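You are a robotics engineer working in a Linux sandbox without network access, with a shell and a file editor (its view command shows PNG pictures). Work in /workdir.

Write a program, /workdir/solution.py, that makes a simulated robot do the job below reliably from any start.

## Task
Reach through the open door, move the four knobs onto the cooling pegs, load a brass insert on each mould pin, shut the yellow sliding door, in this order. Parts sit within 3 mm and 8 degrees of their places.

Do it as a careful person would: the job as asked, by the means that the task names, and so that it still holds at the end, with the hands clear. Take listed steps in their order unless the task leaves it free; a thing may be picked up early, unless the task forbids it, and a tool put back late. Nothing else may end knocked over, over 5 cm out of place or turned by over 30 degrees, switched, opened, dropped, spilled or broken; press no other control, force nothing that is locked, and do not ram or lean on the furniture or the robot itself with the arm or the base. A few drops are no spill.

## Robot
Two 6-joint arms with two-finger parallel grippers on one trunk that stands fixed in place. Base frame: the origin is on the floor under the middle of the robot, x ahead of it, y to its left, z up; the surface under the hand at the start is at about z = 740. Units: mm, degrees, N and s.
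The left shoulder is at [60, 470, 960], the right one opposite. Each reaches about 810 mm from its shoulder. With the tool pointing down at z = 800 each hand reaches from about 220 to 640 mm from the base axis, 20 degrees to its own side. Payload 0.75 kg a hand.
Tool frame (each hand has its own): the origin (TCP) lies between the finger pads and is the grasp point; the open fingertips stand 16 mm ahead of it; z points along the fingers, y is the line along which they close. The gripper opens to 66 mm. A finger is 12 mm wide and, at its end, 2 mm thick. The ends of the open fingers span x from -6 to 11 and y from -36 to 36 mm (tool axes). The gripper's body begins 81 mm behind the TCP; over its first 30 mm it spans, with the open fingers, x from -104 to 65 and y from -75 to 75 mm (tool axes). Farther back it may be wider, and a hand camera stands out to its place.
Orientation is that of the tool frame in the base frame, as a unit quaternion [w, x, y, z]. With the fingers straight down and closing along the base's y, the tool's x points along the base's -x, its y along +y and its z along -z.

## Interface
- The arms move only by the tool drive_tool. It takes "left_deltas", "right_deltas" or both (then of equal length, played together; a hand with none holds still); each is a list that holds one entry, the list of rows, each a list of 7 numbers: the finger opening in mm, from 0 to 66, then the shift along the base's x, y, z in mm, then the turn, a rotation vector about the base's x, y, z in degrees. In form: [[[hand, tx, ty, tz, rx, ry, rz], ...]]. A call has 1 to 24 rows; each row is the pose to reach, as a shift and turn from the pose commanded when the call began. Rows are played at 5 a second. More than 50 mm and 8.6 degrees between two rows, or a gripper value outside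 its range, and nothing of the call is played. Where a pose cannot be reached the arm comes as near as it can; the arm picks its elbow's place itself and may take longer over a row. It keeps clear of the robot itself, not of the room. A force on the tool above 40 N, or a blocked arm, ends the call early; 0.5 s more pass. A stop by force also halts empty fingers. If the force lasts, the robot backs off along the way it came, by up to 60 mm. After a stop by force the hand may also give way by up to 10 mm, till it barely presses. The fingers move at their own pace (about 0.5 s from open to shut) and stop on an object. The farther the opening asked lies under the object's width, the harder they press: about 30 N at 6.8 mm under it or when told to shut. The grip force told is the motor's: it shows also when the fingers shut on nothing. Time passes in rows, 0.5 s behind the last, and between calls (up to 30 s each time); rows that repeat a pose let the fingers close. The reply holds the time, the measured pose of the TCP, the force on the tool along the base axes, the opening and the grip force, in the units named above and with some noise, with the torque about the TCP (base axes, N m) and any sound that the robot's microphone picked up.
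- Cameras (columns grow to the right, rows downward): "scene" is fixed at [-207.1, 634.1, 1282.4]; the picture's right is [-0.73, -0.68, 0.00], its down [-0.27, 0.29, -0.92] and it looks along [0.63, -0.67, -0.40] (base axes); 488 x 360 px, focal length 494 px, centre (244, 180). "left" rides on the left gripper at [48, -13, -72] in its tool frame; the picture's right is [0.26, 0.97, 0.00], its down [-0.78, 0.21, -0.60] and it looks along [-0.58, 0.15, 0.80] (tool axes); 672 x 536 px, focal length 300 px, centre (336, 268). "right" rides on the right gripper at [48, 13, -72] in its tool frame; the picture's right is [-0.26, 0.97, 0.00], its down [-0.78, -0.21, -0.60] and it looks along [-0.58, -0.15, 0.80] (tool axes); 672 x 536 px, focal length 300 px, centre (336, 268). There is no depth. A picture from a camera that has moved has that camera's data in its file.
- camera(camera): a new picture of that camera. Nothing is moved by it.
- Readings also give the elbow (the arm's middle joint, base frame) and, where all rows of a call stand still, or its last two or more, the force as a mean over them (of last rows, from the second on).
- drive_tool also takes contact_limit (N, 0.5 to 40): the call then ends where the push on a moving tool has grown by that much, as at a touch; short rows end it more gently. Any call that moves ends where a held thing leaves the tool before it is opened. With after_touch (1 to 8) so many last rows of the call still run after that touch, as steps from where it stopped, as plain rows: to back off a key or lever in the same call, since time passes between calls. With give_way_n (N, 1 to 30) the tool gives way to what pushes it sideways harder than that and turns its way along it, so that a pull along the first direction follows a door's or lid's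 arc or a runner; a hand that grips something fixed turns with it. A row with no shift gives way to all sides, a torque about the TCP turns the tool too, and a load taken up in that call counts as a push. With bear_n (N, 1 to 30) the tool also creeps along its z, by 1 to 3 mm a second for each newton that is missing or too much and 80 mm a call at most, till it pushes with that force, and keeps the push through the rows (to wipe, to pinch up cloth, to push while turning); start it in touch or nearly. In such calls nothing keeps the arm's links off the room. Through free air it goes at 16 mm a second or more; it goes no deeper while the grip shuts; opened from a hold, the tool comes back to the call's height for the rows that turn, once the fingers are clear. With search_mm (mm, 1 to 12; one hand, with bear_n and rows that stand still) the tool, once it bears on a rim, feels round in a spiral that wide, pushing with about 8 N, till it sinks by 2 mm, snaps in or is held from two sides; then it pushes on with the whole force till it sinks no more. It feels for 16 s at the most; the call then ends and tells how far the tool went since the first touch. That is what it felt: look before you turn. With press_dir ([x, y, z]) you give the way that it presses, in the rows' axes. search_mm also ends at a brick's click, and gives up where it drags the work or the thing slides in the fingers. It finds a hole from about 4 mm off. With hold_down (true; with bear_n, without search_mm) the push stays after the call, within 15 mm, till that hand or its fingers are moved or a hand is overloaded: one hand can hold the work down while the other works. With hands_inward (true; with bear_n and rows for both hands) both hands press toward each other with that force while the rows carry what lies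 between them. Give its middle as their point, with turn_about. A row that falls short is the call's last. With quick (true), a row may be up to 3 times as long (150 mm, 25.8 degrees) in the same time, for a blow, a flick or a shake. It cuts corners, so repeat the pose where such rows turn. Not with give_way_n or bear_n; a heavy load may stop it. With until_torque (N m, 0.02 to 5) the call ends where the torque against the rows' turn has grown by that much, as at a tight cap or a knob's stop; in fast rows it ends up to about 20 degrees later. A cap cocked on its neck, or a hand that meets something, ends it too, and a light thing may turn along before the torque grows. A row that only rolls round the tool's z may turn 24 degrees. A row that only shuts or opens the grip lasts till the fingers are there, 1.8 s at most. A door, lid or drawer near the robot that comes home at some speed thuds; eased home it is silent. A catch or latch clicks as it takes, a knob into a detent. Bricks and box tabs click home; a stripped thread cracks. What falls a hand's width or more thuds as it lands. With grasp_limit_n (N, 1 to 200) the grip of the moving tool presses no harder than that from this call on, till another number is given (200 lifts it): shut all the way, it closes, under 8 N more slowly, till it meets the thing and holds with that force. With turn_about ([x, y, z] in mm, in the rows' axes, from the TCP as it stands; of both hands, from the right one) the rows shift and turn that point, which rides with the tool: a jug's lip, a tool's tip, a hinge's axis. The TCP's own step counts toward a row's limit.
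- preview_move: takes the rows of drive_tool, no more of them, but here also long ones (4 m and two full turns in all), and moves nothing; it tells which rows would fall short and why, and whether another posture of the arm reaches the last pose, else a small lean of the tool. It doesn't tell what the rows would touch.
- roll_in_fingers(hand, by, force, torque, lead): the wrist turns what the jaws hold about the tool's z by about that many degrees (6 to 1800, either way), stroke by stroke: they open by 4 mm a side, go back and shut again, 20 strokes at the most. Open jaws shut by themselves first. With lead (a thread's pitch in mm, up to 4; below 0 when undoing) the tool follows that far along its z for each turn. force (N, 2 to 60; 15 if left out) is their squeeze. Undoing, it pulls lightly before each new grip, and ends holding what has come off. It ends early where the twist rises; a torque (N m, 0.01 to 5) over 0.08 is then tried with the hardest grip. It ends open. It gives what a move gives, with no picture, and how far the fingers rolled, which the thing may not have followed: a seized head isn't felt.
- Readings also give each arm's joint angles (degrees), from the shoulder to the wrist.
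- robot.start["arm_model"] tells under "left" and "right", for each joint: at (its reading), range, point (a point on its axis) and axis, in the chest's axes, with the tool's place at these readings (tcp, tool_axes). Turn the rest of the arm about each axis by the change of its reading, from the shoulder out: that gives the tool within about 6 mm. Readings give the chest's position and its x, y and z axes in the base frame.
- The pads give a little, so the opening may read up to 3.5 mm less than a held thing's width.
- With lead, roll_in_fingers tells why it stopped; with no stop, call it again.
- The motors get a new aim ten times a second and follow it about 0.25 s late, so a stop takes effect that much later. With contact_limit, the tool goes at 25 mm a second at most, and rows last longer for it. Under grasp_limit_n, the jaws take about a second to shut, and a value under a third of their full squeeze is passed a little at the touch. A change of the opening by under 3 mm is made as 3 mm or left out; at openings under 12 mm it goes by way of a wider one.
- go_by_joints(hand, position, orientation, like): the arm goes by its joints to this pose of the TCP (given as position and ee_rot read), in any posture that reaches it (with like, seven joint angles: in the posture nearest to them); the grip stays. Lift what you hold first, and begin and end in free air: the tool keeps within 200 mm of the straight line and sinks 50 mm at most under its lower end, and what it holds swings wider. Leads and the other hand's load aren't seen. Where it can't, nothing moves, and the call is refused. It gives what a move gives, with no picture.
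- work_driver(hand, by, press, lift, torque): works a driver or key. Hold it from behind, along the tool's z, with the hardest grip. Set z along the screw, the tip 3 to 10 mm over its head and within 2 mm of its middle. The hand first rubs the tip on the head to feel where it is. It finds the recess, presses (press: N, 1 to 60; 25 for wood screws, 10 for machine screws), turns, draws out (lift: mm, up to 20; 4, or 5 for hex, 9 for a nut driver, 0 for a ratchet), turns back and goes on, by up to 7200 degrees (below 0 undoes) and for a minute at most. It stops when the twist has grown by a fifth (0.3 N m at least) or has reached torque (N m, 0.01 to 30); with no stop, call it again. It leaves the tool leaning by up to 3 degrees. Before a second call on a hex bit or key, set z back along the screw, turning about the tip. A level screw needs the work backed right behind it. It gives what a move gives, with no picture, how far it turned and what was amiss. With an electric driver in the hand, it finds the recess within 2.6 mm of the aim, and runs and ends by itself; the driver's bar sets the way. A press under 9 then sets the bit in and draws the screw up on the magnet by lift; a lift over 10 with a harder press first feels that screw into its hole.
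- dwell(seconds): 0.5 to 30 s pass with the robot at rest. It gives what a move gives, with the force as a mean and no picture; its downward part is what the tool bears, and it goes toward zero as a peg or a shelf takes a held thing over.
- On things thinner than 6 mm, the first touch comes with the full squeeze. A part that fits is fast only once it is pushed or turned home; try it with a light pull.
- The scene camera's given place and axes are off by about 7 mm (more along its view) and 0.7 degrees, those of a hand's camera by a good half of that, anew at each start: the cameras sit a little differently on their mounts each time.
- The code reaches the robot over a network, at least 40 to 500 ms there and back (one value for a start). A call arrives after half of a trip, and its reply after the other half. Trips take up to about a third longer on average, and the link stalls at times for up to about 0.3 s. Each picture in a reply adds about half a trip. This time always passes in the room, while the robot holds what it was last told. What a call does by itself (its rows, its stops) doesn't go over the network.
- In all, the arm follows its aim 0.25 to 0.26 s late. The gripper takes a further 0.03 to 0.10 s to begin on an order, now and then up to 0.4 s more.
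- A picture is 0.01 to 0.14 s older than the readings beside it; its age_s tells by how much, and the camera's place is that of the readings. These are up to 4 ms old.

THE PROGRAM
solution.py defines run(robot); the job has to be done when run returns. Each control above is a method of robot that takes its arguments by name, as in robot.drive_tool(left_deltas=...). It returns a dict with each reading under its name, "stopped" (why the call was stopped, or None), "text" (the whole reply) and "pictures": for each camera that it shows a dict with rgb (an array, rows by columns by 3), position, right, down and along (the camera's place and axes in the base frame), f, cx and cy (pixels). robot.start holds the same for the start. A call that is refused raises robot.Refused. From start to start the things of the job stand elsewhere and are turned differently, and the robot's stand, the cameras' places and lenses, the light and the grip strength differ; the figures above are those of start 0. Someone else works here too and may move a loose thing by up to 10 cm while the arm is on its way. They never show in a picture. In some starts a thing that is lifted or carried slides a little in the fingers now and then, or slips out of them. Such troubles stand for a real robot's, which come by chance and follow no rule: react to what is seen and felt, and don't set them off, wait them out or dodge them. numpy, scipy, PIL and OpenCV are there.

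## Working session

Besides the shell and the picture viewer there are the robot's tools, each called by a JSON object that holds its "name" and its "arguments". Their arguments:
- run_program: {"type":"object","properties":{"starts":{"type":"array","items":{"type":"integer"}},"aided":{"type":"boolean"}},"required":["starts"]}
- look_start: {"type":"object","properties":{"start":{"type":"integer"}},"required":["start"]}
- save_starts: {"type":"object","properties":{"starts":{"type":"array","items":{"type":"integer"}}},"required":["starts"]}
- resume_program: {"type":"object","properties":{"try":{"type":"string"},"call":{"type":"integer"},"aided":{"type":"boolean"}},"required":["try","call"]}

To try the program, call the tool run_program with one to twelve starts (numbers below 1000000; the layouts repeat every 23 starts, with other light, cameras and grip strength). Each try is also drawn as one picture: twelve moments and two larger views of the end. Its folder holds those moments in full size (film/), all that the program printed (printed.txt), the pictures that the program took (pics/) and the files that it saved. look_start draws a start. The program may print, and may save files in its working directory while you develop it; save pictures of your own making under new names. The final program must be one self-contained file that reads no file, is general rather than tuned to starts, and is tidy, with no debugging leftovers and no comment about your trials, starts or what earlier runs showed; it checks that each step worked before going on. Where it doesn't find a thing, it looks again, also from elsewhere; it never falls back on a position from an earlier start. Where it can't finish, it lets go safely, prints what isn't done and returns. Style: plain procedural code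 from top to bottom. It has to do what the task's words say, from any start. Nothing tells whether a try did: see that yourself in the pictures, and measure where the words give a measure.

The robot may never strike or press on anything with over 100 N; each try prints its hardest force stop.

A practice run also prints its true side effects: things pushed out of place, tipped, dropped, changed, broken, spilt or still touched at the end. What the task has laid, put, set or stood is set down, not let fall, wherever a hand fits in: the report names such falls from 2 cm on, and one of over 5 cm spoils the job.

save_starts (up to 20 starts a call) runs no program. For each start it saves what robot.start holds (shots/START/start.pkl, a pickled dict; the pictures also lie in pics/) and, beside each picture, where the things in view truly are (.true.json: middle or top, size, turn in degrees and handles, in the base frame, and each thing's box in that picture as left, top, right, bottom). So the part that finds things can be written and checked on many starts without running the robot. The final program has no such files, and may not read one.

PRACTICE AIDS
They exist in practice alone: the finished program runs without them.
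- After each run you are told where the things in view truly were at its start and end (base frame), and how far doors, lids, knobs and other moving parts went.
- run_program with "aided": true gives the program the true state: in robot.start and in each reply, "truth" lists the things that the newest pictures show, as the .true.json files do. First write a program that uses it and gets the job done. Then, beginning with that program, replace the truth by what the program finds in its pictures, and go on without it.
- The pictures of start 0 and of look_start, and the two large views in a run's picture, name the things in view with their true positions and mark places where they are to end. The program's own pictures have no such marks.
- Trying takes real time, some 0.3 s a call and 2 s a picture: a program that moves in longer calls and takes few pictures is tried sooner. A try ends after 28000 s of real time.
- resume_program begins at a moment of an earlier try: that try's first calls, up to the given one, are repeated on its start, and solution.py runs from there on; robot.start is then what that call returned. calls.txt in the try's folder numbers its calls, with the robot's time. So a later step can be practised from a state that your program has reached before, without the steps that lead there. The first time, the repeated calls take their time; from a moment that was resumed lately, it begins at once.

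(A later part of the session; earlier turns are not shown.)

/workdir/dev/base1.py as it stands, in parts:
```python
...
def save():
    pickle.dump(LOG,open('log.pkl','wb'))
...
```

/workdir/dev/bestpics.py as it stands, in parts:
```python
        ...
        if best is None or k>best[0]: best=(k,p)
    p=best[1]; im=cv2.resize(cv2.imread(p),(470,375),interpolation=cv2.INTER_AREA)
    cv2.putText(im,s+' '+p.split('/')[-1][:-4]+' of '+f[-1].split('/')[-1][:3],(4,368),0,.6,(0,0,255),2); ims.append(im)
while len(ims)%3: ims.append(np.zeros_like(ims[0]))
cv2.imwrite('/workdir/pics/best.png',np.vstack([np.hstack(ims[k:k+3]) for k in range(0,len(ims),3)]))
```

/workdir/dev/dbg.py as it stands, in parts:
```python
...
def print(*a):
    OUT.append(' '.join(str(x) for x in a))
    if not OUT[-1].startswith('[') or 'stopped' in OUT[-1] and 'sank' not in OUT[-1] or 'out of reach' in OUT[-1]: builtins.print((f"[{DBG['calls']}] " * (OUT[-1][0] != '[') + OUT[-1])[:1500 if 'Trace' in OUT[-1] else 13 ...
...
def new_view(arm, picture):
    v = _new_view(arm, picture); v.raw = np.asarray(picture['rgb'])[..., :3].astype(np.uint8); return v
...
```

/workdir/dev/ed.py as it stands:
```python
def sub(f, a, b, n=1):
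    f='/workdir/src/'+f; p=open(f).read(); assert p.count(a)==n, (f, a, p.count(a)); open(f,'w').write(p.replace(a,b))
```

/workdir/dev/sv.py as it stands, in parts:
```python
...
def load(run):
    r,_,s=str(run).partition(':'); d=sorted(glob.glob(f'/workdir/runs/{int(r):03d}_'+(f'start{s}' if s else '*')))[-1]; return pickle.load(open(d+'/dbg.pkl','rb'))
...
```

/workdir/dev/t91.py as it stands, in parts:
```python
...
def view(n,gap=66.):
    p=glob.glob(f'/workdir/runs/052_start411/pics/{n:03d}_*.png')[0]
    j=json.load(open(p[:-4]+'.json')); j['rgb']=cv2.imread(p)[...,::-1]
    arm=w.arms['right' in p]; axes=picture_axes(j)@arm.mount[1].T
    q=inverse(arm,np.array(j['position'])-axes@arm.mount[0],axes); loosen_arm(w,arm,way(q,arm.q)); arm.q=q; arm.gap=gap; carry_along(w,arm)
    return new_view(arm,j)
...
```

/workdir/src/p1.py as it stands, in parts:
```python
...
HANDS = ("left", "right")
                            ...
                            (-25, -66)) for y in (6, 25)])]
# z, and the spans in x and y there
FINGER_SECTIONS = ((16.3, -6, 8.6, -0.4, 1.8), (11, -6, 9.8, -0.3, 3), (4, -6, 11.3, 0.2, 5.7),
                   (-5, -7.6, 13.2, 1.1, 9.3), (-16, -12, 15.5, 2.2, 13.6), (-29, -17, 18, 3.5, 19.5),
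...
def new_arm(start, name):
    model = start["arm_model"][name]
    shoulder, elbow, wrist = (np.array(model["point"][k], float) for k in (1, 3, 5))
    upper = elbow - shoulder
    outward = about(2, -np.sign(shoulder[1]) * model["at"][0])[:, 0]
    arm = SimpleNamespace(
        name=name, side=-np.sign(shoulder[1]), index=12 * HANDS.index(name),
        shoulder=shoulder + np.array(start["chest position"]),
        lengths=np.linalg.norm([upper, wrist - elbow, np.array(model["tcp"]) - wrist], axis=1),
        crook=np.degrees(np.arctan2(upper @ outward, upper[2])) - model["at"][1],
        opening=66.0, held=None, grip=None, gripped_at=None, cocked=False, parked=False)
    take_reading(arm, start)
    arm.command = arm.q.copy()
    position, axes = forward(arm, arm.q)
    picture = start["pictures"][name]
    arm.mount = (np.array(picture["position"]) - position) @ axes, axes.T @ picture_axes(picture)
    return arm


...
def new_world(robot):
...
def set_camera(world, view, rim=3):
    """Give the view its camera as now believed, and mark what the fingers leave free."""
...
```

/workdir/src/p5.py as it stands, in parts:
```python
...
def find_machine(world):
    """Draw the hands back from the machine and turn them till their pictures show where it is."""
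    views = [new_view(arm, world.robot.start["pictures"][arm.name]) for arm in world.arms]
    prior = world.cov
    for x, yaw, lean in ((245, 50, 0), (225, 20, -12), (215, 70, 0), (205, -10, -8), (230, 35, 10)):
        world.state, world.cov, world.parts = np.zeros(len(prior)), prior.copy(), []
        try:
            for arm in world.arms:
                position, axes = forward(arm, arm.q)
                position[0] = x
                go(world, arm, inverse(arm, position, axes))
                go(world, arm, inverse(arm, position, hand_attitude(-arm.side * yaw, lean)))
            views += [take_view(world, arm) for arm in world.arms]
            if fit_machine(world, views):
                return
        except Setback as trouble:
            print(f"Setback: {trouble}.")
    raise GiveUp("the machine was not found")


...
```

```bash
cd /workdir && sed -n '/^def new_view/,$p' src/p1.py; ls shots | wc -l; ls shots | sort -n | tr '\n' ' '
```

```text
def new_view(arm, picture):
    axes = picture_axes(picture) @ arm.mount[1].T
    q = joints_near(arm, arm.q, np.array(picture["position"]) - axes @ arm.mount[0], axes)
    rgb = np.asarray(picture["rgb"], np.float32)[..., :3]
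    return SimpleNamespace(arm=arm, q=q, gap=arm.gap, f=float(picture["f"]),
                           centre=np.array([picture["cx"], picture["cy"]], float),
                           rgb=cv2.GaussianBlur(rgb, (0, 0), 0.7))


def project(camera, points):
    local = (points - camera.position) @ camera.axes
    return camera.centre + camera.f * local[..., :2] / np.maximum(local[..., 2:], 1.0)


def rays_through(camera, pixels):
    flat = (pixels - camera.centre) / camera.f
    return unit(np.concatenate([flat, np.ones(flat.shape[:-1] + (1,))], axis=-1) @ camera.axes.T)


def sample(image, pixels, mode=cv2.INTER_LINEAR):
    """The image's values at pixels of any shape."""
    flat = np.clip(pixels.reshape(-1, 2) - 0.5, -9, 9999).astype(np.float32)
    values = cv2.remap(image, np.resize(flat, (len(flat) // 500 + 1, 500, 2)), None, mode,
                       borderMode=cv2.BORDER_REPLICATE)
    return values.reshape(-1, *image.shape[2:])[:len(flat)].reshape(pixels.shape[:-1] + image.shape[2:])


def finger_points(camera, gap, side, points):
    position, axes = camera.tool
    return position + ((points + [0, gap / 2, 0]) * [1, side, 1]) @ axes.T


def set_camera(world, view, rim=3):
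    """Give the view its camera as now believed, and mark what the fingers leave free."""
    view.camera = camera_at(world.state, view)
    free = np.ones(view.rgb.shape[:2], np.uint8)
    for side, piece in product((-1, 1), FINGER_PIECES):
        corners = project(view.camera, finger_points(view.camera, view.gap, side, piece))
        cv2.fillConvexPoly(free, cv2.convexHull(np.round(corners).astype(np.int32)), 0)
    free[[0, -1]] = free[:, [0, -1]] = 0
    view.free = cv2.erode(free, np.ones((2 * rim + 1, 2 * rim + 1), np.uint8))


def in_picture(view, points):
    ahead = (points - view.camera.position) @ view.camera.axes[:, 2] > 20
    return ahead & (sample(view.free, project(view.camera, points), cv2.INTER_NEAREST) > 0)


def circle(centre, axis, radius, count=40):
    turn = np.linspace(0, 2 * np.pi, count, endpoint=False)
    return centre + radius * np.column_stack([np.cos(turn), np.sin(turn)]) @ across(axis)


def round_outline(camera, corners, count):
    """Points along the outline of a convex body, and the outward normals in the picture."""
    pixels = project(camera, corners)
    hull = cv2.convexHull(pixels.astype(np.float32), returnPoints=False)[:, 0]
    hull = np.append(hull, hull[0])
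    run = np.append(0, np.cumsum(np.linalg.norm(np.diff(pixels[hull], axis=0), axis=1)))
    stops = np.linspace(0, run[-1], count, endpoint=False)
    points = np.column_stack([np.interp(stops, run, corners[hull, k]) for k in range(3)])
    pixels = project(camera, points)
    normals = unit(np.roll(pixels, 1, 0) - np.roll(pixels, -1, 0))[:, ::-1] * [1, -1]
    return points, normals * np.sign(np.sum((pixels - pixels.mean(0)) * normals))


def line_outline(camera, start, end, outward, count):
    """Points along a straight edge, and its normals in the picture on the outward side."""
    points = start + np.outer((np.arange(count) + 0.5) / count, end - start)
    pixels = project(camera, points)
    normals = unit(project(camera, points + unit(end - start)) - pixels)[:, ::-1] * [1, -1]
    side = np.sum((project(camera, points + outward) - pixels) * normals, axis=1)
    return points, normals * np.sign(side)[:, None]


def box_outlines(camera, pose, low, high):
    """The edges of a box between a face that the camera sees and one that it doesn't, except at
    the foot of a wall that it only grazes."""
    origin, axes = pose
    eye = (camera.position - origin) @ axes
    corners = np.array([low, high], float)
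    facing = np.array([eye < corners[0], eye > corners[1]])
    for k, a, b in product(range(3), (0, 1), (0, 1)):
        i, j = (k + 1) % 3, (k + 2) % 3
        if facing[a, i] != facing[b, j] and high[k] - low[k] > 25:
            ends, outward = corners.copy(), np.zeros(3)
            ends[:, i], ends[:, j] = corners[a, i], corners[b, j]
            outward[[i, j]] = 2 * a - 1, 2 * b - 1
            before, above = (eye - ends[0])[:2] @ outward[:2], eye[2] - high[2]
            if outward[2] >= 0 or high[2] - low[2] < 3 or before > 0.45 * above:
                yield line_outline(camera, *(origin + ends @ axes.T), axes @ outward,
                                   int((high[k] - low[k]) / 6))


def landmarks(state, camera):
    """The outlines of the equipment, each as frame, colour, points and normals."""
    marks = [(frame, colour, *edge) for frame, low, high, colour in (*BOXES.values(), *FACES)
             if colour is not None
             for edge in box_outlines(camera, frame_pose(state, frame), low, high)]
    handle = placed(state, "door", HANDLE)
    marks += [("door", BLACK, *line_outline(camera, edge - 48 * UP, edge + 48 * UP, edge - handle, 16))
              for edge in handle + np.outer([-1, 1], HANDLE_RADIUS * across(unit(handle - camera.position))[0])]
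    rounds = [("mould", BRIGHT, foot, DISC_RADIUS, 60) for foot in PINS["mould"]]
    rounds += [(frame, REDDISH, foot + UP * PIN_HEIGHT[frame], PIN_TOP_RADIUS, 16)
               for frame in ("cooling", "rack") for foot in PINS[frame]]
    for frame, colour, centre, radius, count in rounds:
        corners = placed(state, frame, circle(np.array(centre), UP, radius))
        if np.all((corners - camera.position) @ camera.axes[:, 2] > 20):
            steepness = abs(unit(camera.position - corners.mean(0))[2])
            points, normals = round_outline(camera, corners, int(count * np.clip(3 * steepness, 0.25, 1)))
            whole = (frame != "mould") | (np.abs((points - placed(state, frame, UP))
                                                 @ frame_pose(state, frame)[1][:, 0]) < 60.0)
            marks.append((frame, colour, points[whole], normals[whole]))
    return marks


def contrast(inside, outside, colour):
    """How much more of a colour, or of any of several, lies inside than outside, relative to the
    brightness."""
    step = (inside - outside) @ colour
    if colour.ndim == 2:
        step = step.max(axis=-1)
    return step / ((inside + outside) @ BRIGHT / 2 + 25)


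def outline_match(view, points, normals, colour, width):
    """For each point from -1 to 1, how well the picture shows an edge there; and which of the
    points lie in the picture."""
    pixels = project(view.camera, points)
    step = contrast(sample(view.rgb, pixels - width * normals),
                    sample(view.rgb, pixels + width * normals), colour)
    return np.clip(step / 0.4, -1, 1), in_picture(view, points)


def edge_steps(view, pixels, normals, colour, reach):
    """Offsets along the normals, in half pixels up to reach, and the step in colour at each."""
    offsets = np.arange(-reach - 2.5, reach + 2.6, 0.5)
    profile = sample(view.rgb, pixels[:, None] + offsets[:, None] * normals[:, None])
    inside = (profile[:, :-8] + profile[:, 1:-7] + profile[:, 2:-6] + profile[:, 3:-5]) / 4
    outside = (profile[:, 5:-3] + profile[:, 6:-2] + profile[:, 7:-1] + profile[:, 8:]) / 4
    level = profile.mean(1, keepdims=True)
    return offsets[4:-4], contrast(level + (inside - outside) / 2, level - (inside - outside) / 2, colour)


def find_edges(view, pixels, normals, colour, reach):
    """The best edge within reach along each normal: its pixel, and whether there is one."""
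    offsets, steps = edge_steps(view, pixels, normals, colour, reach)
    best = 1 + np.argmax((steps * np.exp(-0.5 * (offsets / reach) ** 2))[:, 1:-1], axis=1)
    rows = np.arange(len(pixels))
    for _ in range(2):
        climb = np.sign(steps[rows, best + 1] - steps[rows, best - 1]).astype(int)
        best = np.clip(np.where(steps[rows, best + climb] > steps[rows, best], best + climb, best),
                       1, len(offsets) - 2)
    before, peak, after = (steps[rows, best + k] for k in (-1, 0, 1))
    shift = offsets[best] + 0.25 * (after - before) / np.maximum(2 * peak - before - after, 1e-6)
    return pixels + shift[:, None] * normals, (peak > 0.1) & (peak >= np.maximum(before, after))


# ---------------------------------------------------------------------------------------------
# Measuring the camera's mount, the arms' errors and the equipment's place
# ---------------------------------------------------------------------------------------------
def finger_outlines(camera, gap):
    """Three edges near the tip of each finger, as points and normals."""
    edges = []
    for side in (-1, 1):
        middle = finger_points(camera, gap, side, np.array([-2.0, 8.0, -15.0]))
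        for edge in FINGER_EDGES:
            start, end = finger_points(camera, gap, side, edge)
            edges.append(line_outline(camera, start, end, unit((start + end) / 2 - middle), 20))
    return [np.array(column) for column in zip(*edges)]


def measure_mount(world, views):
    """Find how a camera sits on its hand from where its views show the open fingers. True if
    each of their edges was found."""
    shift = slice(views[0].arm.index + 6, views[0].arm.index + 9)
    camera, gap = camera_at(world.state, views[0]), views[0].gap
    points, normals = (column.reshape(120, -1) for column in finger_outlines(camera, gap))
    best = np.zeros(3)
    for spread, width in ((4.0, 4.0), (1.2, 2.0)):
        tries = best + spread * world.random.normal(size=(4000, 3))
        pixels = project(camera, points - (tries @ camera.tool[1].T)[:, None])
        steps = [contrast(sample(view.rgb, pixels - width * normals),
                          sample(view.rgb, pixels + width * normals), -BRIGHT) for view in views]
        best = tries[np.argmax(np.clip(steps, -0.3, 0.6).mean((0, 2)))]

    def pixels_for(state):
        camera = camera_at(state, views[0])
        return project(camera, finger_outlines(camera, gap)[0].reshape(-1, 3))

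    def misses(state):
        return np.sum((pixels_for(state) - edges) * normals, axis=-1)[found] / 2.5

    estimate = world.state.copy()
    estimate[shift] += best
    for reach in (5.0, 3.0):
        edges, found = (np.array(column) for column in zip(
            *(find_edges(view, pixels_for(estimate), normals, -BRIGHT, reach) for view in views)))
        estimate, cov = fit_step(misses, estimate, world.state, world.cov, reach / 5)
    world.state, world.cov = estimate, cov
    found[found] = np.abs(misses(estimate)) < 0.6
    return found.any(0).reshape(6, -1).mean(1).min() > 0.5


def measure_attitude(world, view):
    """Turn the camera till the picture's straight lines run along the machine's axes."""
    grey = (255 * (view.rgb @ BRIGHT / 255) ** 0.6).astype(np.uint8)
    lines = cv2.createLineSegmentDetector().detect(grey)[0].reshape(-1, 2, 2) + 0.5
    lengths = np.linalg.norm(lines[:, 0] - lines[:, 1], axis=1)
    lines, weights = lines[lengths > 25], np.minimum(lengths[lengths > 25], 120)

    def planes(state):
        rays = rays_through(camera_at(state, view), lines)
        return unit(np.cross(rays[:, 0], rays[:, 1])) @ frame_pose(state, "machine")[1]

    normals, best = planes(world.state), np.zeros(3)
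    for spread, sharpness in (((7, 7, 20), 0.02), ((1.5, 1.5, 1.5), 0.006)):
        tries = best + world.random.uniform(-1, 1, (12000, 3)) * spread
        off = np.abs(rotation(tries) @ normals.T).min(1)
        best = tries[np.argmax(np.exp(-(off / sharpness) ** 2) @ weights)]

    def attitude(state):
        return frame_pose(state, "machine")[1].T @ camera_at(state, view).axes

    seen, estimate = rotation(best) @ attitude(world.state), world.state
    for _ in range(2):
        estimate, cov = fit_step(lambda s: rotation_vector(attitude(s) @ seen.T) / 0.4,
                                 estimate, world.state, world.cov, 1e3)
    world.state, world.cov = estimate, cov


def search_frame(world, views, frame, xs, ys, step):
    """Move a frame to where its outlines fit the views best, near any of these shifts."""
    index = frame_slice(frame).start
    nearby = np.array(list(product(np.linspace(-step / 2, step / 2, 11), repeat=2)))
    best = (-np.inf, None)
    for node in product(xs, ys):
        state = world.state.copy()
        state[index:index + 2] = node
        shifts = np.pad(nearby, ((0, 0), (0, 1))) @ frame_pose(state, frame)[1].T
        score = np.zeros(len(nearby))
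        for view in views:
            for own, colour, points, normals in landmarks(state, view.camera):
                if frame in ("machine", own):
                    match, shown = outline_match(view, points[::2] + shifts[:, None], normals[::2],
                                                 colour, 4.0)
                    score += np.sum((match - 0.2) * shown, axis=1)
        best = max(best, (score.max(), tuple(node + nearby[np.argmax(score)])))
    world.state[index:index + 2] = best[1]


def likeliest_change(world, slope, strengths):
    """The change of state that puts most outline points on edges. slope tells how it moves each
    point along its normal, strengths how strong the edges are there, in steps of half a pixel."""
    root = np.linalg.cholesky(world.cov)
    effects, sizes, directions = np.linalg.svd(slope @ root, full_matrices=False)
    effects, directions = (effects * sizes)[:, :9], directions[:9]
    stride = np.linalg.norm(effects, axis=0) / np.sqrt(len(effects))
    rows, middle = np.arange(len(strengths)), strengths.shape[1] // 2
    tries = world.random.normal(size=(2500, len(directions))) * world.random.uniform(0, 3.5, (2500, 1))
    for blur in (7.0, 5.0, 3.5, 2.5, 1.8, 1.2):
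        kernel = np.exp(-0.5 * (np.arange(-3 * blur, 3 * blur, 0.5) / blur) ** 2)
        merit = np.max([np.roll(strengths, k - len(kernel) // 2, 1) * weight
                        for k, weight in enumerate(kernel)], axis=0)
        columns = np.clip(np.rint(2 * tries @ effects.T).astype(int) + middle, 0, 2 * middle)
        scores = merit[rows, columns].sum(1) - 0.5 * np.square(tries).sum(1)
        best = tries[np.argsort(-scores)[:100]]
        jumps = world.random.normal(size=(1500, len(directions))) * np.minimum(0.3 * blur / stride, 0.6)
        tries = np.vstack([best, np.tile(best, (15, 1)) + jumps])
    return root @ (best[0] @ directions)


def clear_of_yellow(world, view, points, normals):
    """Which outline points have none of the yellow equipment beside them in the picture."""
    yellow = solids(world, {*BOXES, "pins", "handle"}.difference(YELLOW_BOXES), keep_free=False)
    beside = rays_through(view.camera, project(view.camera, points) + 4 * normals)
    return in_sight(view.camera.position, yellow, view.camera.position + 1500 * beside)


def measure_place(world, view):
    """Fit the equipment's outlines to a view. Returns how many points of each frame fit, and how
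    many should have."""
    drift = np.zeros(len(world.state))
    drift[frame_slice("mould").start:] = [0.2, 0.2, 0.02] * 3 + [0.1, 0.5, 0.0]
    world.cov = world.cov + np.diag(drift ** 2)
    set_camera(world, view)
    obstacles = in_the_way(world, view, keep_free=True)
    marks = landmarks(world.state, view.camera)
    points, normals = (np.concatenate([m[k] for m in marks]) for k in (2, 3))
    owner = np.concatenate([np.full(len(m[2]), k) for k, m in enumerate(marks)])
    shown = in_picture(view, points)
    shown[shown] = in_sight(view.camera.position, obstacles, points[shown])
    shown &= ~np.array([m[1] is YELLOW for m in marks])[owner] | clear_of_yellow(world, view, points, normals)
    if not shown.any():
        return dict.fromkeys(FRAMES, (0, 0))
    points, normals, owner = points[shown], normals[shown], owner[shown]
    frames = np.array([FRAMES.index(m[0]) for m in marks])[owner]

    def poses(state):
        origins, axes = zip(*(frame_pose(state, frame) for frame in FRAMES))
        return np.array(origins)[frames], np.array(axes)[frames]

    origins, axes = poses(world.state)
    local = np.einsum("ni,nij->nj", points - origins, axes)

    def pixels(state):
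        origins, axes = poses(state)
        return project(camera_at(state, view), origins + np.einsum("nij,nj->ni", axes, local))

    def by_outline(function, state, reach):
        return [function(view, pixels(state)[owner == k], normals[owner == k], marks[k][1], reach)
                for k in np.unique(owner)]

    def misses(state):
        return (np.sum((pixels(state) - edges) * normals, axis=1) / spread)[found]

    # The points of one outline share the error of its place in the model.
    shared = EDGE_ERROR * view.f / np.linalg.norm(points - view.camera.position, axis=1)
    spread = np.sqrt(1.0 + np.bincount(owner)[owner] * shared ** 2)
    strengths = np.concatenate([steps for _, steps in by_outline(edge_steps, world.state, 45.0)])
    slope = slopes(lambda state: np.sum(pixels(state) * normals, axis=1), world.state)[1]
    estimate = world.state + likeliest_change(world, slope, np.clip(strengths / 0.35, 0, 1))
    for reach in (5.0, 4.0, 3.0):
        edges, found = (np.concatenate(column) for column in zip(*by_outline(find_edges, estimate, reach)))
        estimate, cov = fit_step(misses, estimate, world.state, world.cov, 0.6 * reach / spread[found])
    world.state, world.cov = estimate, cov
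    set_camera(world, view)
    fitting = frames[found][np.abs(misses(estimate)) * spread[found] < 1.0 + 2 * shared[found]]
    return {frame: (int(np.sum(fitting == k)), int(np.sum(frames == k)))
            for k, frame in enumerate(FRAMES)}


def loosen_arm(world, arm, way):
    """An arm's errors change a little as its posture does."""
    joints = np.arange(arm.index, arm.index + 6)
    world.cov[joints, joints] += np.square([0.04, 0.08, 0.08, 0.1, 0.1, 0.1]) * min(way / 60, 2)
41
0 1 2 3 4 5 6 7 8 9 10 11 12 13 14 15 16 17 18 19 20 21 22 23 24 25 26 27 28 29 30 31 32 33 34 35 36 37 38 39 411 
```

```bash
cd /workdir && python3 - <<'EOF'
import cv2,numpy as np
for n,pts in (('069_right',{'knob':(320,190),'knob2':(358,330),'finger':(600,400),'table':(560,60),'mould':(300,290)}),('073_right',{'knob':(328,100),'finger':(600,400),'table':(560,60)}),('024_left',{'knob':(345,170),'finger':(100,250)})):
    im=cv2.imread(f'runs/059_start429/pics/{n}.png')[...,::-1].astype(float)
    for k,(u,v) in pts.items():
        c=im[v-6:v+7,u-6:u+7].mean((0,1)); l=np.log(c+10); print(n,k,c.round(),'r-b %.2f g-b %.2f'%(l[0]-l[2],l[1]-l[2]))
EOF
```

```text
069_right knob [125. 146. 167.] r-b -0.28 g-b -0.13
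069_right knob2 [124. 144. 164.] r-b -0.26 g-b -0.12
069_right finger [19. 23. 26.] r-b -0.23 g-b -0.10
069_right table [163. 172. 163.] r-b 0.00 g-b 0.05
069_right mould [35. 39. 41.] r-b -0.13 g-b -0.05
073_right knob [142. 165. 189.] r-b -0.27 g-b -0.13
073_right finger [17. 21. 23.] r-b -0.20 g-b -0.08
073_right table [158. 166. 157.] r-b 0.01 g-b 0.05
024_left knob [128. 137. 147.] r-b -0.13 g-b -0.07
024_left finger [19. 20. 22.] r-b -0.07 g-b -0.03
```

{"name": "save_starts", "arguments": {"starts": [429,500,501,502,503,504,505,506,507,508,509,510,511,512,513,514,515,516,517,518]}}

```text
shots/429: start.pkl, pics/000_scene.true.json, pics/000_right.true.json, pics/000_left.true.json
shots/500: start.pkl, pics/000_scene.true.json, pics/000_right.true.json, pics/000_left.true.json
shots/501: start.pkl, pics/000_scene.true.json, pics/000_right.true.json, pics/000_left.true.json
shots/502: start.pkl, pics/000_scene.true.json, pics/000_right.true.json, pics/000_left.true.json
shots/503: start.pkl, pics/000_scene.true.json, pics/000_right.true.json, pics/000_left.true.json
shots/504: start.pkl, pics/000_scene.true.json, pics/000_right.true.json, pics/000_left.true.json
shots/505: start.pkl, pics/000_scene.true.json, pics/000_right.true.json, pics/000_left.true.json
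shots/506: start.pkl, pics/000_scene.true.json, pics/000_right.true.json, pics/000_left.true.json
shots/507: start.pkl, pics/000_scene.true.json, pics/000_right.true.json, pics/000_left.true.json
shots/508: start.pkl, pics/000_scene.true.json, pics/000_right.true.json, pics/000_left.true.json
shots/509: start.pkl, pics/000_scene.true.json, pics/000_right.true.json, pics/000_left.true.json
shots/510: start.pkl, pics/000_scene.true.json, pics/000_right.true.json, pics/000_left.true.json
shots/511: start.pkl, pics/000_scene.true.json, pics/000_right.true.json, pics/000_left.true.json
shots/512: start.pkl, pics/000_scene.true.json, pics/000_right.true.json, pics/000_left.true.json
shots/513: start.pkl, pics/000_scene.true.json, pics/000_right.true.json, pics/000_left.true.json
shots/514: start.pkl, pics/000_scene.true.json, pics/000_right.true.json, pics/000_left.true.json
shots/515: start.pkl, pics/000_scene.true.json, pics/000_right.true.json, pics/000_left.true.json
shots/516: start.pkl, pics/000_scene.true.json, pics/000_right.true.json, pics/000_left.true.json
shots/517: start.pkl, pics/000_scene.true.json, pics/000_right.true.json, pics/000_left.true.json
shots/518: start.pkl, pics/000_scene.true.json, pics/000_right.true.json, pics/000_left.true.json
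```

```bash
cd /workdir && head -c 700 shots/0/pics/000_right.true.json; echo; cat > dev/t92.py <<'EOF'
import glob,json,cv2,numpy as np,pickle,sys
src=''.join(open(f).read() for f in sorted(glob.glob('/workdir/src/p[0-9].py')))
exec(src)
np.set_printoptions(precision=2,suppress=True)
rows=[]
for d in sorted(glob.glob('/workdir/shots/*'),key=lambda p:int(p.split('/')[-1])):
    start=pickle.load(open(d+'/start.pkl','rb')); w=new_world(SimpleNamespace(start=start))
    for a in w.arms:
        v=new_view(a,start['pictures'][a.name]); set_camera(w,v)
        raw=np.asarray(start['pictures'][a.name]['rgb'],np.float32)[...,:3]
        m=cv2.erode((1-v.free).astype(np.uint8),np.ones((61,61),np.uint8))>0
        f=v.rgb[m]; l=np.log(f+.5); fr=np.median(l[:,0]-l[:,2]); fg=np.median(l[:,1]-l[:,2])
        t=json.load(open(f'{d}/pics/000_{a.name}.true.json')); t=t if isinstance(t,list) else t.get('things',t)
        ks=[]
        for k in t:
            if 'knob' in k['name'] and 'box' in k:
                x0,y0,x1,y1=k['box']; u,q=int((x0+x1)/2),int((y0+y1)/2)
                if 10<u<660 and 10<q<525 and cv2.erode(v.free,np.ones((31,31),np.uint8))[q,u]:
                    ks.append(np.log(raw[q-5:q+6,u-5:u+6].mean((0,1))+10))
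        if ks:
            k=np.median(ks,0); rows.append((int(d.split('/')[-1]),a.name=='right',fr,fg,np.median(f),k[0]-k[2],k[1]-k[2],np.exp(k[1])-10))
R=np.array(rows); np.save('/workdir/dev/cast.npy',R); print(len(R))
print('finger r-b',R[:,2].mean(),R[:,2].std(),R[:,2].min(),R[:,2].max(),'level',R[:,4].min(),R[:,4].max())
print('knob r-b',R[:,5].mean(),R[:,5].std(),R[:,5].min(),R[:,5].max()); print('knob g-b',R[:,6].mean(),R[:,6].std(),R[:,6].min(),R[:,6].max())
for i,j in ((2,5),(3,6)):
    p=np.polyfit(R[:,i],R[:,j],1); r=R[:,j]-np.polyval(p,R[:,i]); print(p,r.std(),r.min(),r.max())
print(R[np.argsort(R[:,5])][[0,1,2,3,4,-5,-4,-3,-2,-1]])
EOF
python3 dev/t92.py
```

```text
{"time_s": 0.0, "things": [{"name": "fluted knob", "centre": [456.0, 11.0, 849.0], "size": [44.0, 41.0, 28.0], "yaw": -88.0, "tilt": 0, "foot_top_z": [835.0, 863.0]}, {"name": "brass insert", "centre": [387.0, 54.0, 763.0], "size": [16.0, 16.0, 18.0], "yaw": 32.0, "tilt": 0, "foot_top_z": [754.0, 772.0], "box": [489, 146, 507, 162]}, {"name": "fluted knob", "centre": [433.0, -54.0, 849.0], "size": [44.0, 41.0, 28.0], "yaw": -90.0, "tilt": 0, "foot_top_z": [835.0, 863.0], "box": [416, 214, 451, 252]}, {"name": "brass insert", "centre": [278.0, 313.0, 749.0], "size": [16.0, 16.0, 18.0], "yaw": 17.0, "tilt": 0, "foot_top_z": [740.0, 758.0]}, {"name": "fluted knob", "centre": [517.0, 33.0, 849.0
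65
finger r-b 0.0519553019450261 0.0932695640188834 -0.2519698143005371 0.2583339214324951 level 26.53913688659668 44.535003662109375
knob r-b -0.028227571340707632 0.06531457325950399 -0.2656126022338867 0.11873912811279297
knob g-b -0.026321807274451624 0.033780868350509946 -0.12183952331542969 0.0518794059753418
[ 0.67 -0.06] 0.01951489936128912 -0.042606670869644314 0.055230646017921006
[ 0.67 -0.04] 0.01241006302606907 -0.03682522677539825 0.03203904716788473
[[429.     1.    -0.25  -0.1   37.08  -0.27  -0.12 151.75]
 [500.     1.    -0.1   -0.09  28.04  -0.16  -0.12 125.68]
 [  8.     0.    -0.1   -0.04  35.51  -0.13  -0.06 168.89]
 [ 30.     1.    -0.07  -0.06  27.05  -0.12  -0.09 146.91]
 [ 32.     0.    -0.1   -0.02  28.32  -0.12  -0.05 148.73]
 [503.     1.     0.18   0.07  29.96   0.05  -0.   125.87]
 [ 38.     0.     0.1    0.04  37.91   0.06   0.02 156.66]
 [ 18.     0.     0.17   0.06  30.96   0.08   0.02 148.64]
 [  4.     1.     0.22   0.12  32.96   0.09   0.04 145.93]
 [ 23.     0.     0.26   0.13  38.72   0.12   0.05 174.07]]
```

```bash
cd /workdir && cat > dev/t93.py <<'EOF'
import glob,json,cv2,numpy as np,pickle,sys
src=''.join(open(f).read() for f in sorted(glob.glob('/workdir/src/p[0-9].py')))
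exec(src)
np.set_printoptions(precision=3,suppress=True,linewidth=150)
start=pickle.load(open('/workdir/shots/0/start.pkl','rb')); w=new_world(SimpleNamespace(start=start)); M={}
for a in w.arms:
    v=new_view(a,start['pictures'][a.name]); set_camera(w,v); M[a.name]=cv2.erode(1-v.free,np.ones((61,61),np.uint8))>0
seen={}
for d in sorted(glob.glob('/workdir/runs/*_start*')):
    s=int(d.split('start')[-1])
    if s not in seen and glob.glob(d+'/pics/000_left.png'): seen[s]=d
for d in glob.glob('/workdir/shots/*'): seen[int(d.split('/')[-1])]=d
rows=[]
for s,d in sorted(seen.items()):
    for h in HANDS:
        raw=cv2.imread(f'{d}/pics/000_{h}.png')[...,::-1].astype(np.float32); rgb=cv2.GaussianBlur(raw,(0,0),.7)
        sh=np.log(rgb[M[h]]+1); c=np.median(sh-sh.mean(1,keepdims=True),0)
        g=raw.mean(2); noise=np.median(np.abs((g-cv2.GaussianBlur(g,(0,0),2))[M[h]]))*1.48
        gr=lambda x:np.percentile(np.hypot(*np.gradient(x)),99.7)
        sharp=gr(cv2.GaussianBlur(g,(0,0),.5))/gr(cv2.GaussianBlur(g,(0,0),2.5))
        rows.append((s,h=='right',c[0]-c[2],c[1]-(c[0]+c[2])/2,np.median(rgb[M[h]]),g.mean(),noise,sharp,(raw.max(2)>=254).mean(),*c))
R=np.array(rows); print(len(R),'mean cast',R[:,9:].mean(0),R[R[:,1]==0,9:].mean(0),R[R[:,1]==1,9:].mean(0))
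for k,n in enumerate('r-b green finger mean noise sharp clipped'.split(),2):
    o=np.argsort(R[:,k]); print(n,'mean %.3f sd %.3f'%(R[:,k].mean(),R[:,k].std()),'low',[(int(R[i,0]),round(R[i,k],2)) for i in o[:4]],'high',[(int(R[i,0]),round(R[i,k],2)) for i in o[-4:]])
EOF
python3 dev/t93.py | sed 's/np.float64//g'; sed -n '/^def frame_pose/,/^def new_view/p' src/p1.py | grep -n "^def \|^# " 
```

```text
442 mean cast [ 0.025  0.002 -0.022] [ 0.021  0.005 -0.015] [ 0.03  -0.    -0.029]
r-b mean 0.047 sd 0.080 low [(429, (-0.24)), (7, (-0.17)), (316, (-0.14)), (305, (-0.14))] high [(23, (0.26)), (314, (0.28)), (114, (0.29)), (331, (0.37))]
green mean 0.000 sd 0.014 low [(422, (-0.05)), (500, (-0.04)), (201, (-0.04)), (328, (-0.04))] high [(136, (0.03)), (150, (0.03)), (432, (0.03)), (153, (0.03))]
finger mean 34.552 sd 4.886 low [(119, (21.76)), (150, (22.42)), (28, (22.92)), (515, (23.6))] high [(428, (48.49)), (125, (49.02)), (405, (50.47)), (311, (52.55))]
mean mean 98.386 sd 10.868 low [(114, (68.83)), (233, (69.19)), (122, (75.33)), (220, (75.79))] high [(329, (127.97)), (102, (128.4)), (7, (132.18)), (311, (136.79))]
noise mean 1.472 sd 0.586 low [(230, (0.68)), (21, (0.68)), (210, (0.69)), (144, (0.69))] high [(149, (2.8)), (207, (2.83)), (200, (2.85)), (223, (2.9))]
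sharp mean 3.053 sd 0.576 low [(232, (1.96)), (400, (2.03)), (408, (2.03)), (315, (2.07))] high [(424, (4.42)), (301, (4.48)), (127, (4.59)), (232, (4.6))]
clipped mean 0.007 sd 0.018 low [(515, (0.0)), (515, (0.0)), (511, (0.0)), (3, (0.0))] high [(102, (0.1)), (426, (0.1)), (7, (0.13)), (311, (0.17))]
1:def frame_pose(state, frame):
11:def placed(state, frame, points):
16:def in_machine(world, points):
22:def door_gap(world):
26:def true_joints(world, arm):
30:def tool_pose(world, arm):
34:def camera_at(state, view):
43:def slopes(function, x):
49:def fit_step(misses, estimate, prior, prior_cov, scale):
62:# ---------------------------------------------------------------------------------------------
63:# Distances to the equipment and the parts
64:# ---------------------------------------------------------------------------------------------
65:def pin_places(world, frame):
69:def among(thing, things):
73:def part_cone(part, grown=0.0):
78:def solids(world, without=(), extra=(), keep_free=True):
101:def cone_distances(cones, points):
111:def distance_to(obstacles, points):
120:def in_sight(eye, obstacles, points):
136:def floor_under(world, points):
149:# ---------------------------------------------------------------------------------------------
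150:# Pictures: outlines and the edges found along them
151:# ---------------------------------------------------------------------------------------------
152:def new_view(arm, picture):
```

```bash
cd /workdir/dev && python3 - <<'EOF'
from ed import sub
sub('p1.py', "        opening=66.0, held=None, grip=None, gripped_at=None, cocked=False, parked=False)",
"        gains=np.ones(3), opening=66.0, held=None, grip=None, gripped_at=None, cocked=False, parked=False)")
sub('p1.py', """    rgb = np.asarray(picture["rgb"], np.float32)[..., :3]
""", """    rgb = (np.asarray(picture["rgb"])[..., :3] * arm.gains).astype(np.float32)
""")
sub('p1.py', """# z, and the spans in x and y there
""", """# How far the fingers' black is from grey (logarithms of red, green and blue) where there is no colour cast.
FINGER_TINT = np.array([0.018, 0.0, -0.018])
# z, and the spans in x and y there
""")
sub('p1.py', """# Measuring the camera's mount, the arms' errors and the equipment's place
# ---------------------------------------------------------------------------------------------
""", """# Measuring the camera's colours and mount, the arms' errors and the equipment's place
# ---------------------------------------------------------------------------------------------
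def measure_cast(world, view):
    \"\"\"Find the gains that rid a camera of its colour cast, from how it shows the fingers.\"\"\"
    set_camera(world, view)
    shades = np.log(view.rgb[cv2.erode(1 - view.free, np.ones((61, 61), np.uint8)) > 0] + 10)
    view.arm.gains *= np.exp(FINGER_TINT - np.median(shades - shades.mean(1, keepdims=True), axis=0))


""")
sub('p5.py', """    views = [new_view(arm, world.robot.start["pictures"][arm.name]) for arm in world.arms]
""", """    pictures = world.robot.start["pictures"]
    for arm in world.arms:
        measure_cast(world, new_view(arm, pictures[arm.name]))
    views = [new_view(arm, pictures[arm.name]) for arm in world.arms]
""")
EOF
cd /workdir && cat > dev/t94.py <<'EOF'
import glob,json,cv2,numpy as np,pickle,sys
src=''.join(open(f).read() for f in sorted(glob.glob('/workdir/src/p[0-9].py')))
exec(src)
np.set_printoptions(precision=3,suppress=True)
rows=[];G=[];I=[]
for d in sorted(glob.glob('/workdir/shots/*'),key=lambda p:int(p.split('/')[-1])):
    start=pickle.load(open(d+'/start.pkl','rb')); w=new_world(SimpleNamespace(start=start))
    for a in w.arms:
        v0=new_view(a,start['pictures'][a.name]); measure_cast(w,v0); v=new_view(a,start['pictures'][a.name]); set_camera(w,v); G.append(a.gains)
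        t=json.load(open(f'{d}/pics/000_{a.name}.true.json'))['things']; free=cv2.erode(v.free,np.ones((31,31),np.uint8))
        for k in t:
            if 'box' in k and ('knob' in k['name'] or 'insert' in k['name']):
                x0,y0,x1,y1=k['box']; u,q=int((x0+x1)/2),int((y0+y1)/2)
                if 10<u<660 and 10<q<525 and free[q,u]:
                    c=[np.log(x.rgb[q-5:q+6,u-5:u+6].mean((0,1))+10) for x in (v0,v)]
                    if 'knob' in k['name']: rows.append([x[0]-x[2] for x in c])
                    else: I.append([x[0]-x[1] for x in c]+[x[1]-x[2] for x in c])
R=np.array(rows); G=np.array(G); I=np.array(I)
print('gains',G.mean(0),G.min(0),G.max(0)); print('knob r-b before/after',len(R),R.mean(0),R.std(0),R.min(0),R.max(0))
print('insert r-g b/a, g-b b/a',len(I),np.median(I,0),I.std(0),np.percentile(I,3,axis=0))
EOF
python3 dev/t94.py
```

```text
gains [0.999 0.999 0.999] [0.921 0.981 0.893] [1.136 1.021 1.083]
knob r-b before/after 85 [-0.024 -0.032] [0.063 0.019] [-0.265 -0.077] [0.119 0.029]
insert r-g b/a, g-b b/a 346 [0.247 0.246 0.691 0.695] [0.053 0.036 0.126 0.118] [0.156 0.189 0.469 0.496]
```

```bash
cd /workdir && cat src/p[0-9].py > solution.py && python3 -c "import solution" && cp solution.py dev/final_candidate_6.py && awk 'length>120' solution.py | wc -l && sed -i 's/\[-12:\]/[-int(__import__("os").environ.get("N",8)):]/; s/(470,375)/(376,300)/; s/(4,368)/(4,294)/; s/len(ims)%3/len(ims)%4/; s/ims\[k:k+3\]) for k in range(0,len(ims),3)/ims[k:k+4]) for k in range(0,len(ims),4)/' dev/bestpics.py && N=9 python3 dev/bestpics.py 59:423:475:-10:mould 59:424:475:-60:mould 59:426:475:-10:mould 59:427:475:-10:mould 59:428:475:40:mould 59:428:475:40:rack 59:430:475:-60:mould 59:431:475:-10:mould 59:432:475:-10:mould 59:433:475:40:mould 59:434:525:-110:mould
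```

```text
0
```

View /workdir/pics/best.png

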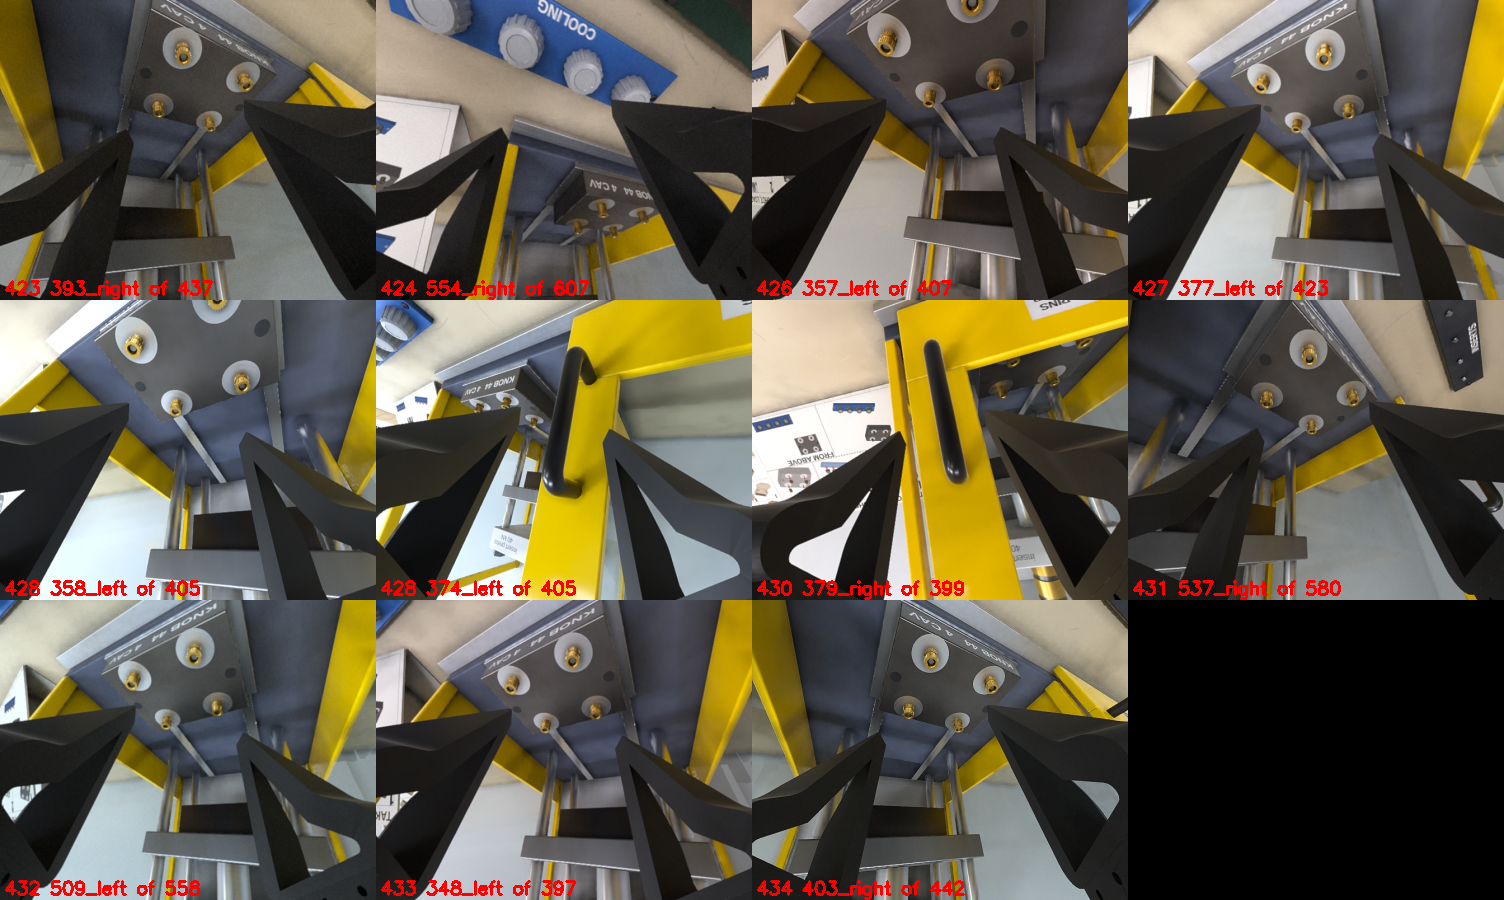

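```bash
cd /workdir && cat > dev/stress.py <<'EOF'


_new_view, _run, STRESS = new_view, run, {}
def new_view(arm, picture):
    rgb = np.clip((np.asarray(picture["rgb"])[..., :3] + 14.0) * STRESS[arm.name] - 14, 0, 255).round()
    return _new_view(arm, dict(picture, rgb=rgb))
def run(robot):
    rng = np.random.default_rng(int(abs(robot.start["left_position"][2]) * 10))
    level = rng.choice([60, 148])
    for name in HANDS:
        cast = rng.choice([-0.3, 0.3])
        gain = (level + 14) / (np.mean(robot.start["pictures"][name]["rgb"]) + 14)
        STRESS[name] = gain * np.exp([cast / 2, rng.choice([-0.04, 0.04]), -cast / 2])
        print(name, level, cast, end="; ")
    _run(robot)
EOF
(cat src/p[0-9].py dev/stress.py) > solution.py && python3 -c "import solution"; python3 - <<'EOF'
import cv2,glob,numpy as np
ims=[]
for s,a,b in ((428,360,372),(430,340,362)):
    f=[p for p in sorted(glob.glob(f'/workdir/runs/059_start{s}/pics/*.png')) if a<=int(p.split('/')[-1][:3])<=b]
    for p in f[-4:]:
        im=cv2.resize(cv2.imread(p),(300,240),interpolation=cv2.INTER_AREA); cv2.putText(im,f'{s} '+p.split('/')[-1][:5],(4,234),0,.6,(0,0,255),2); ims.append(im)
while len(ims)%4: ims.append(np.zeros_like(ims[0]))
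cv2.imwrite('/workdir/pics/last.png',np.vstack([np.hstack(ims[k:k+4]) for k in range(0,len(ims),4)]))
EOF
```

```text
(no output)
```

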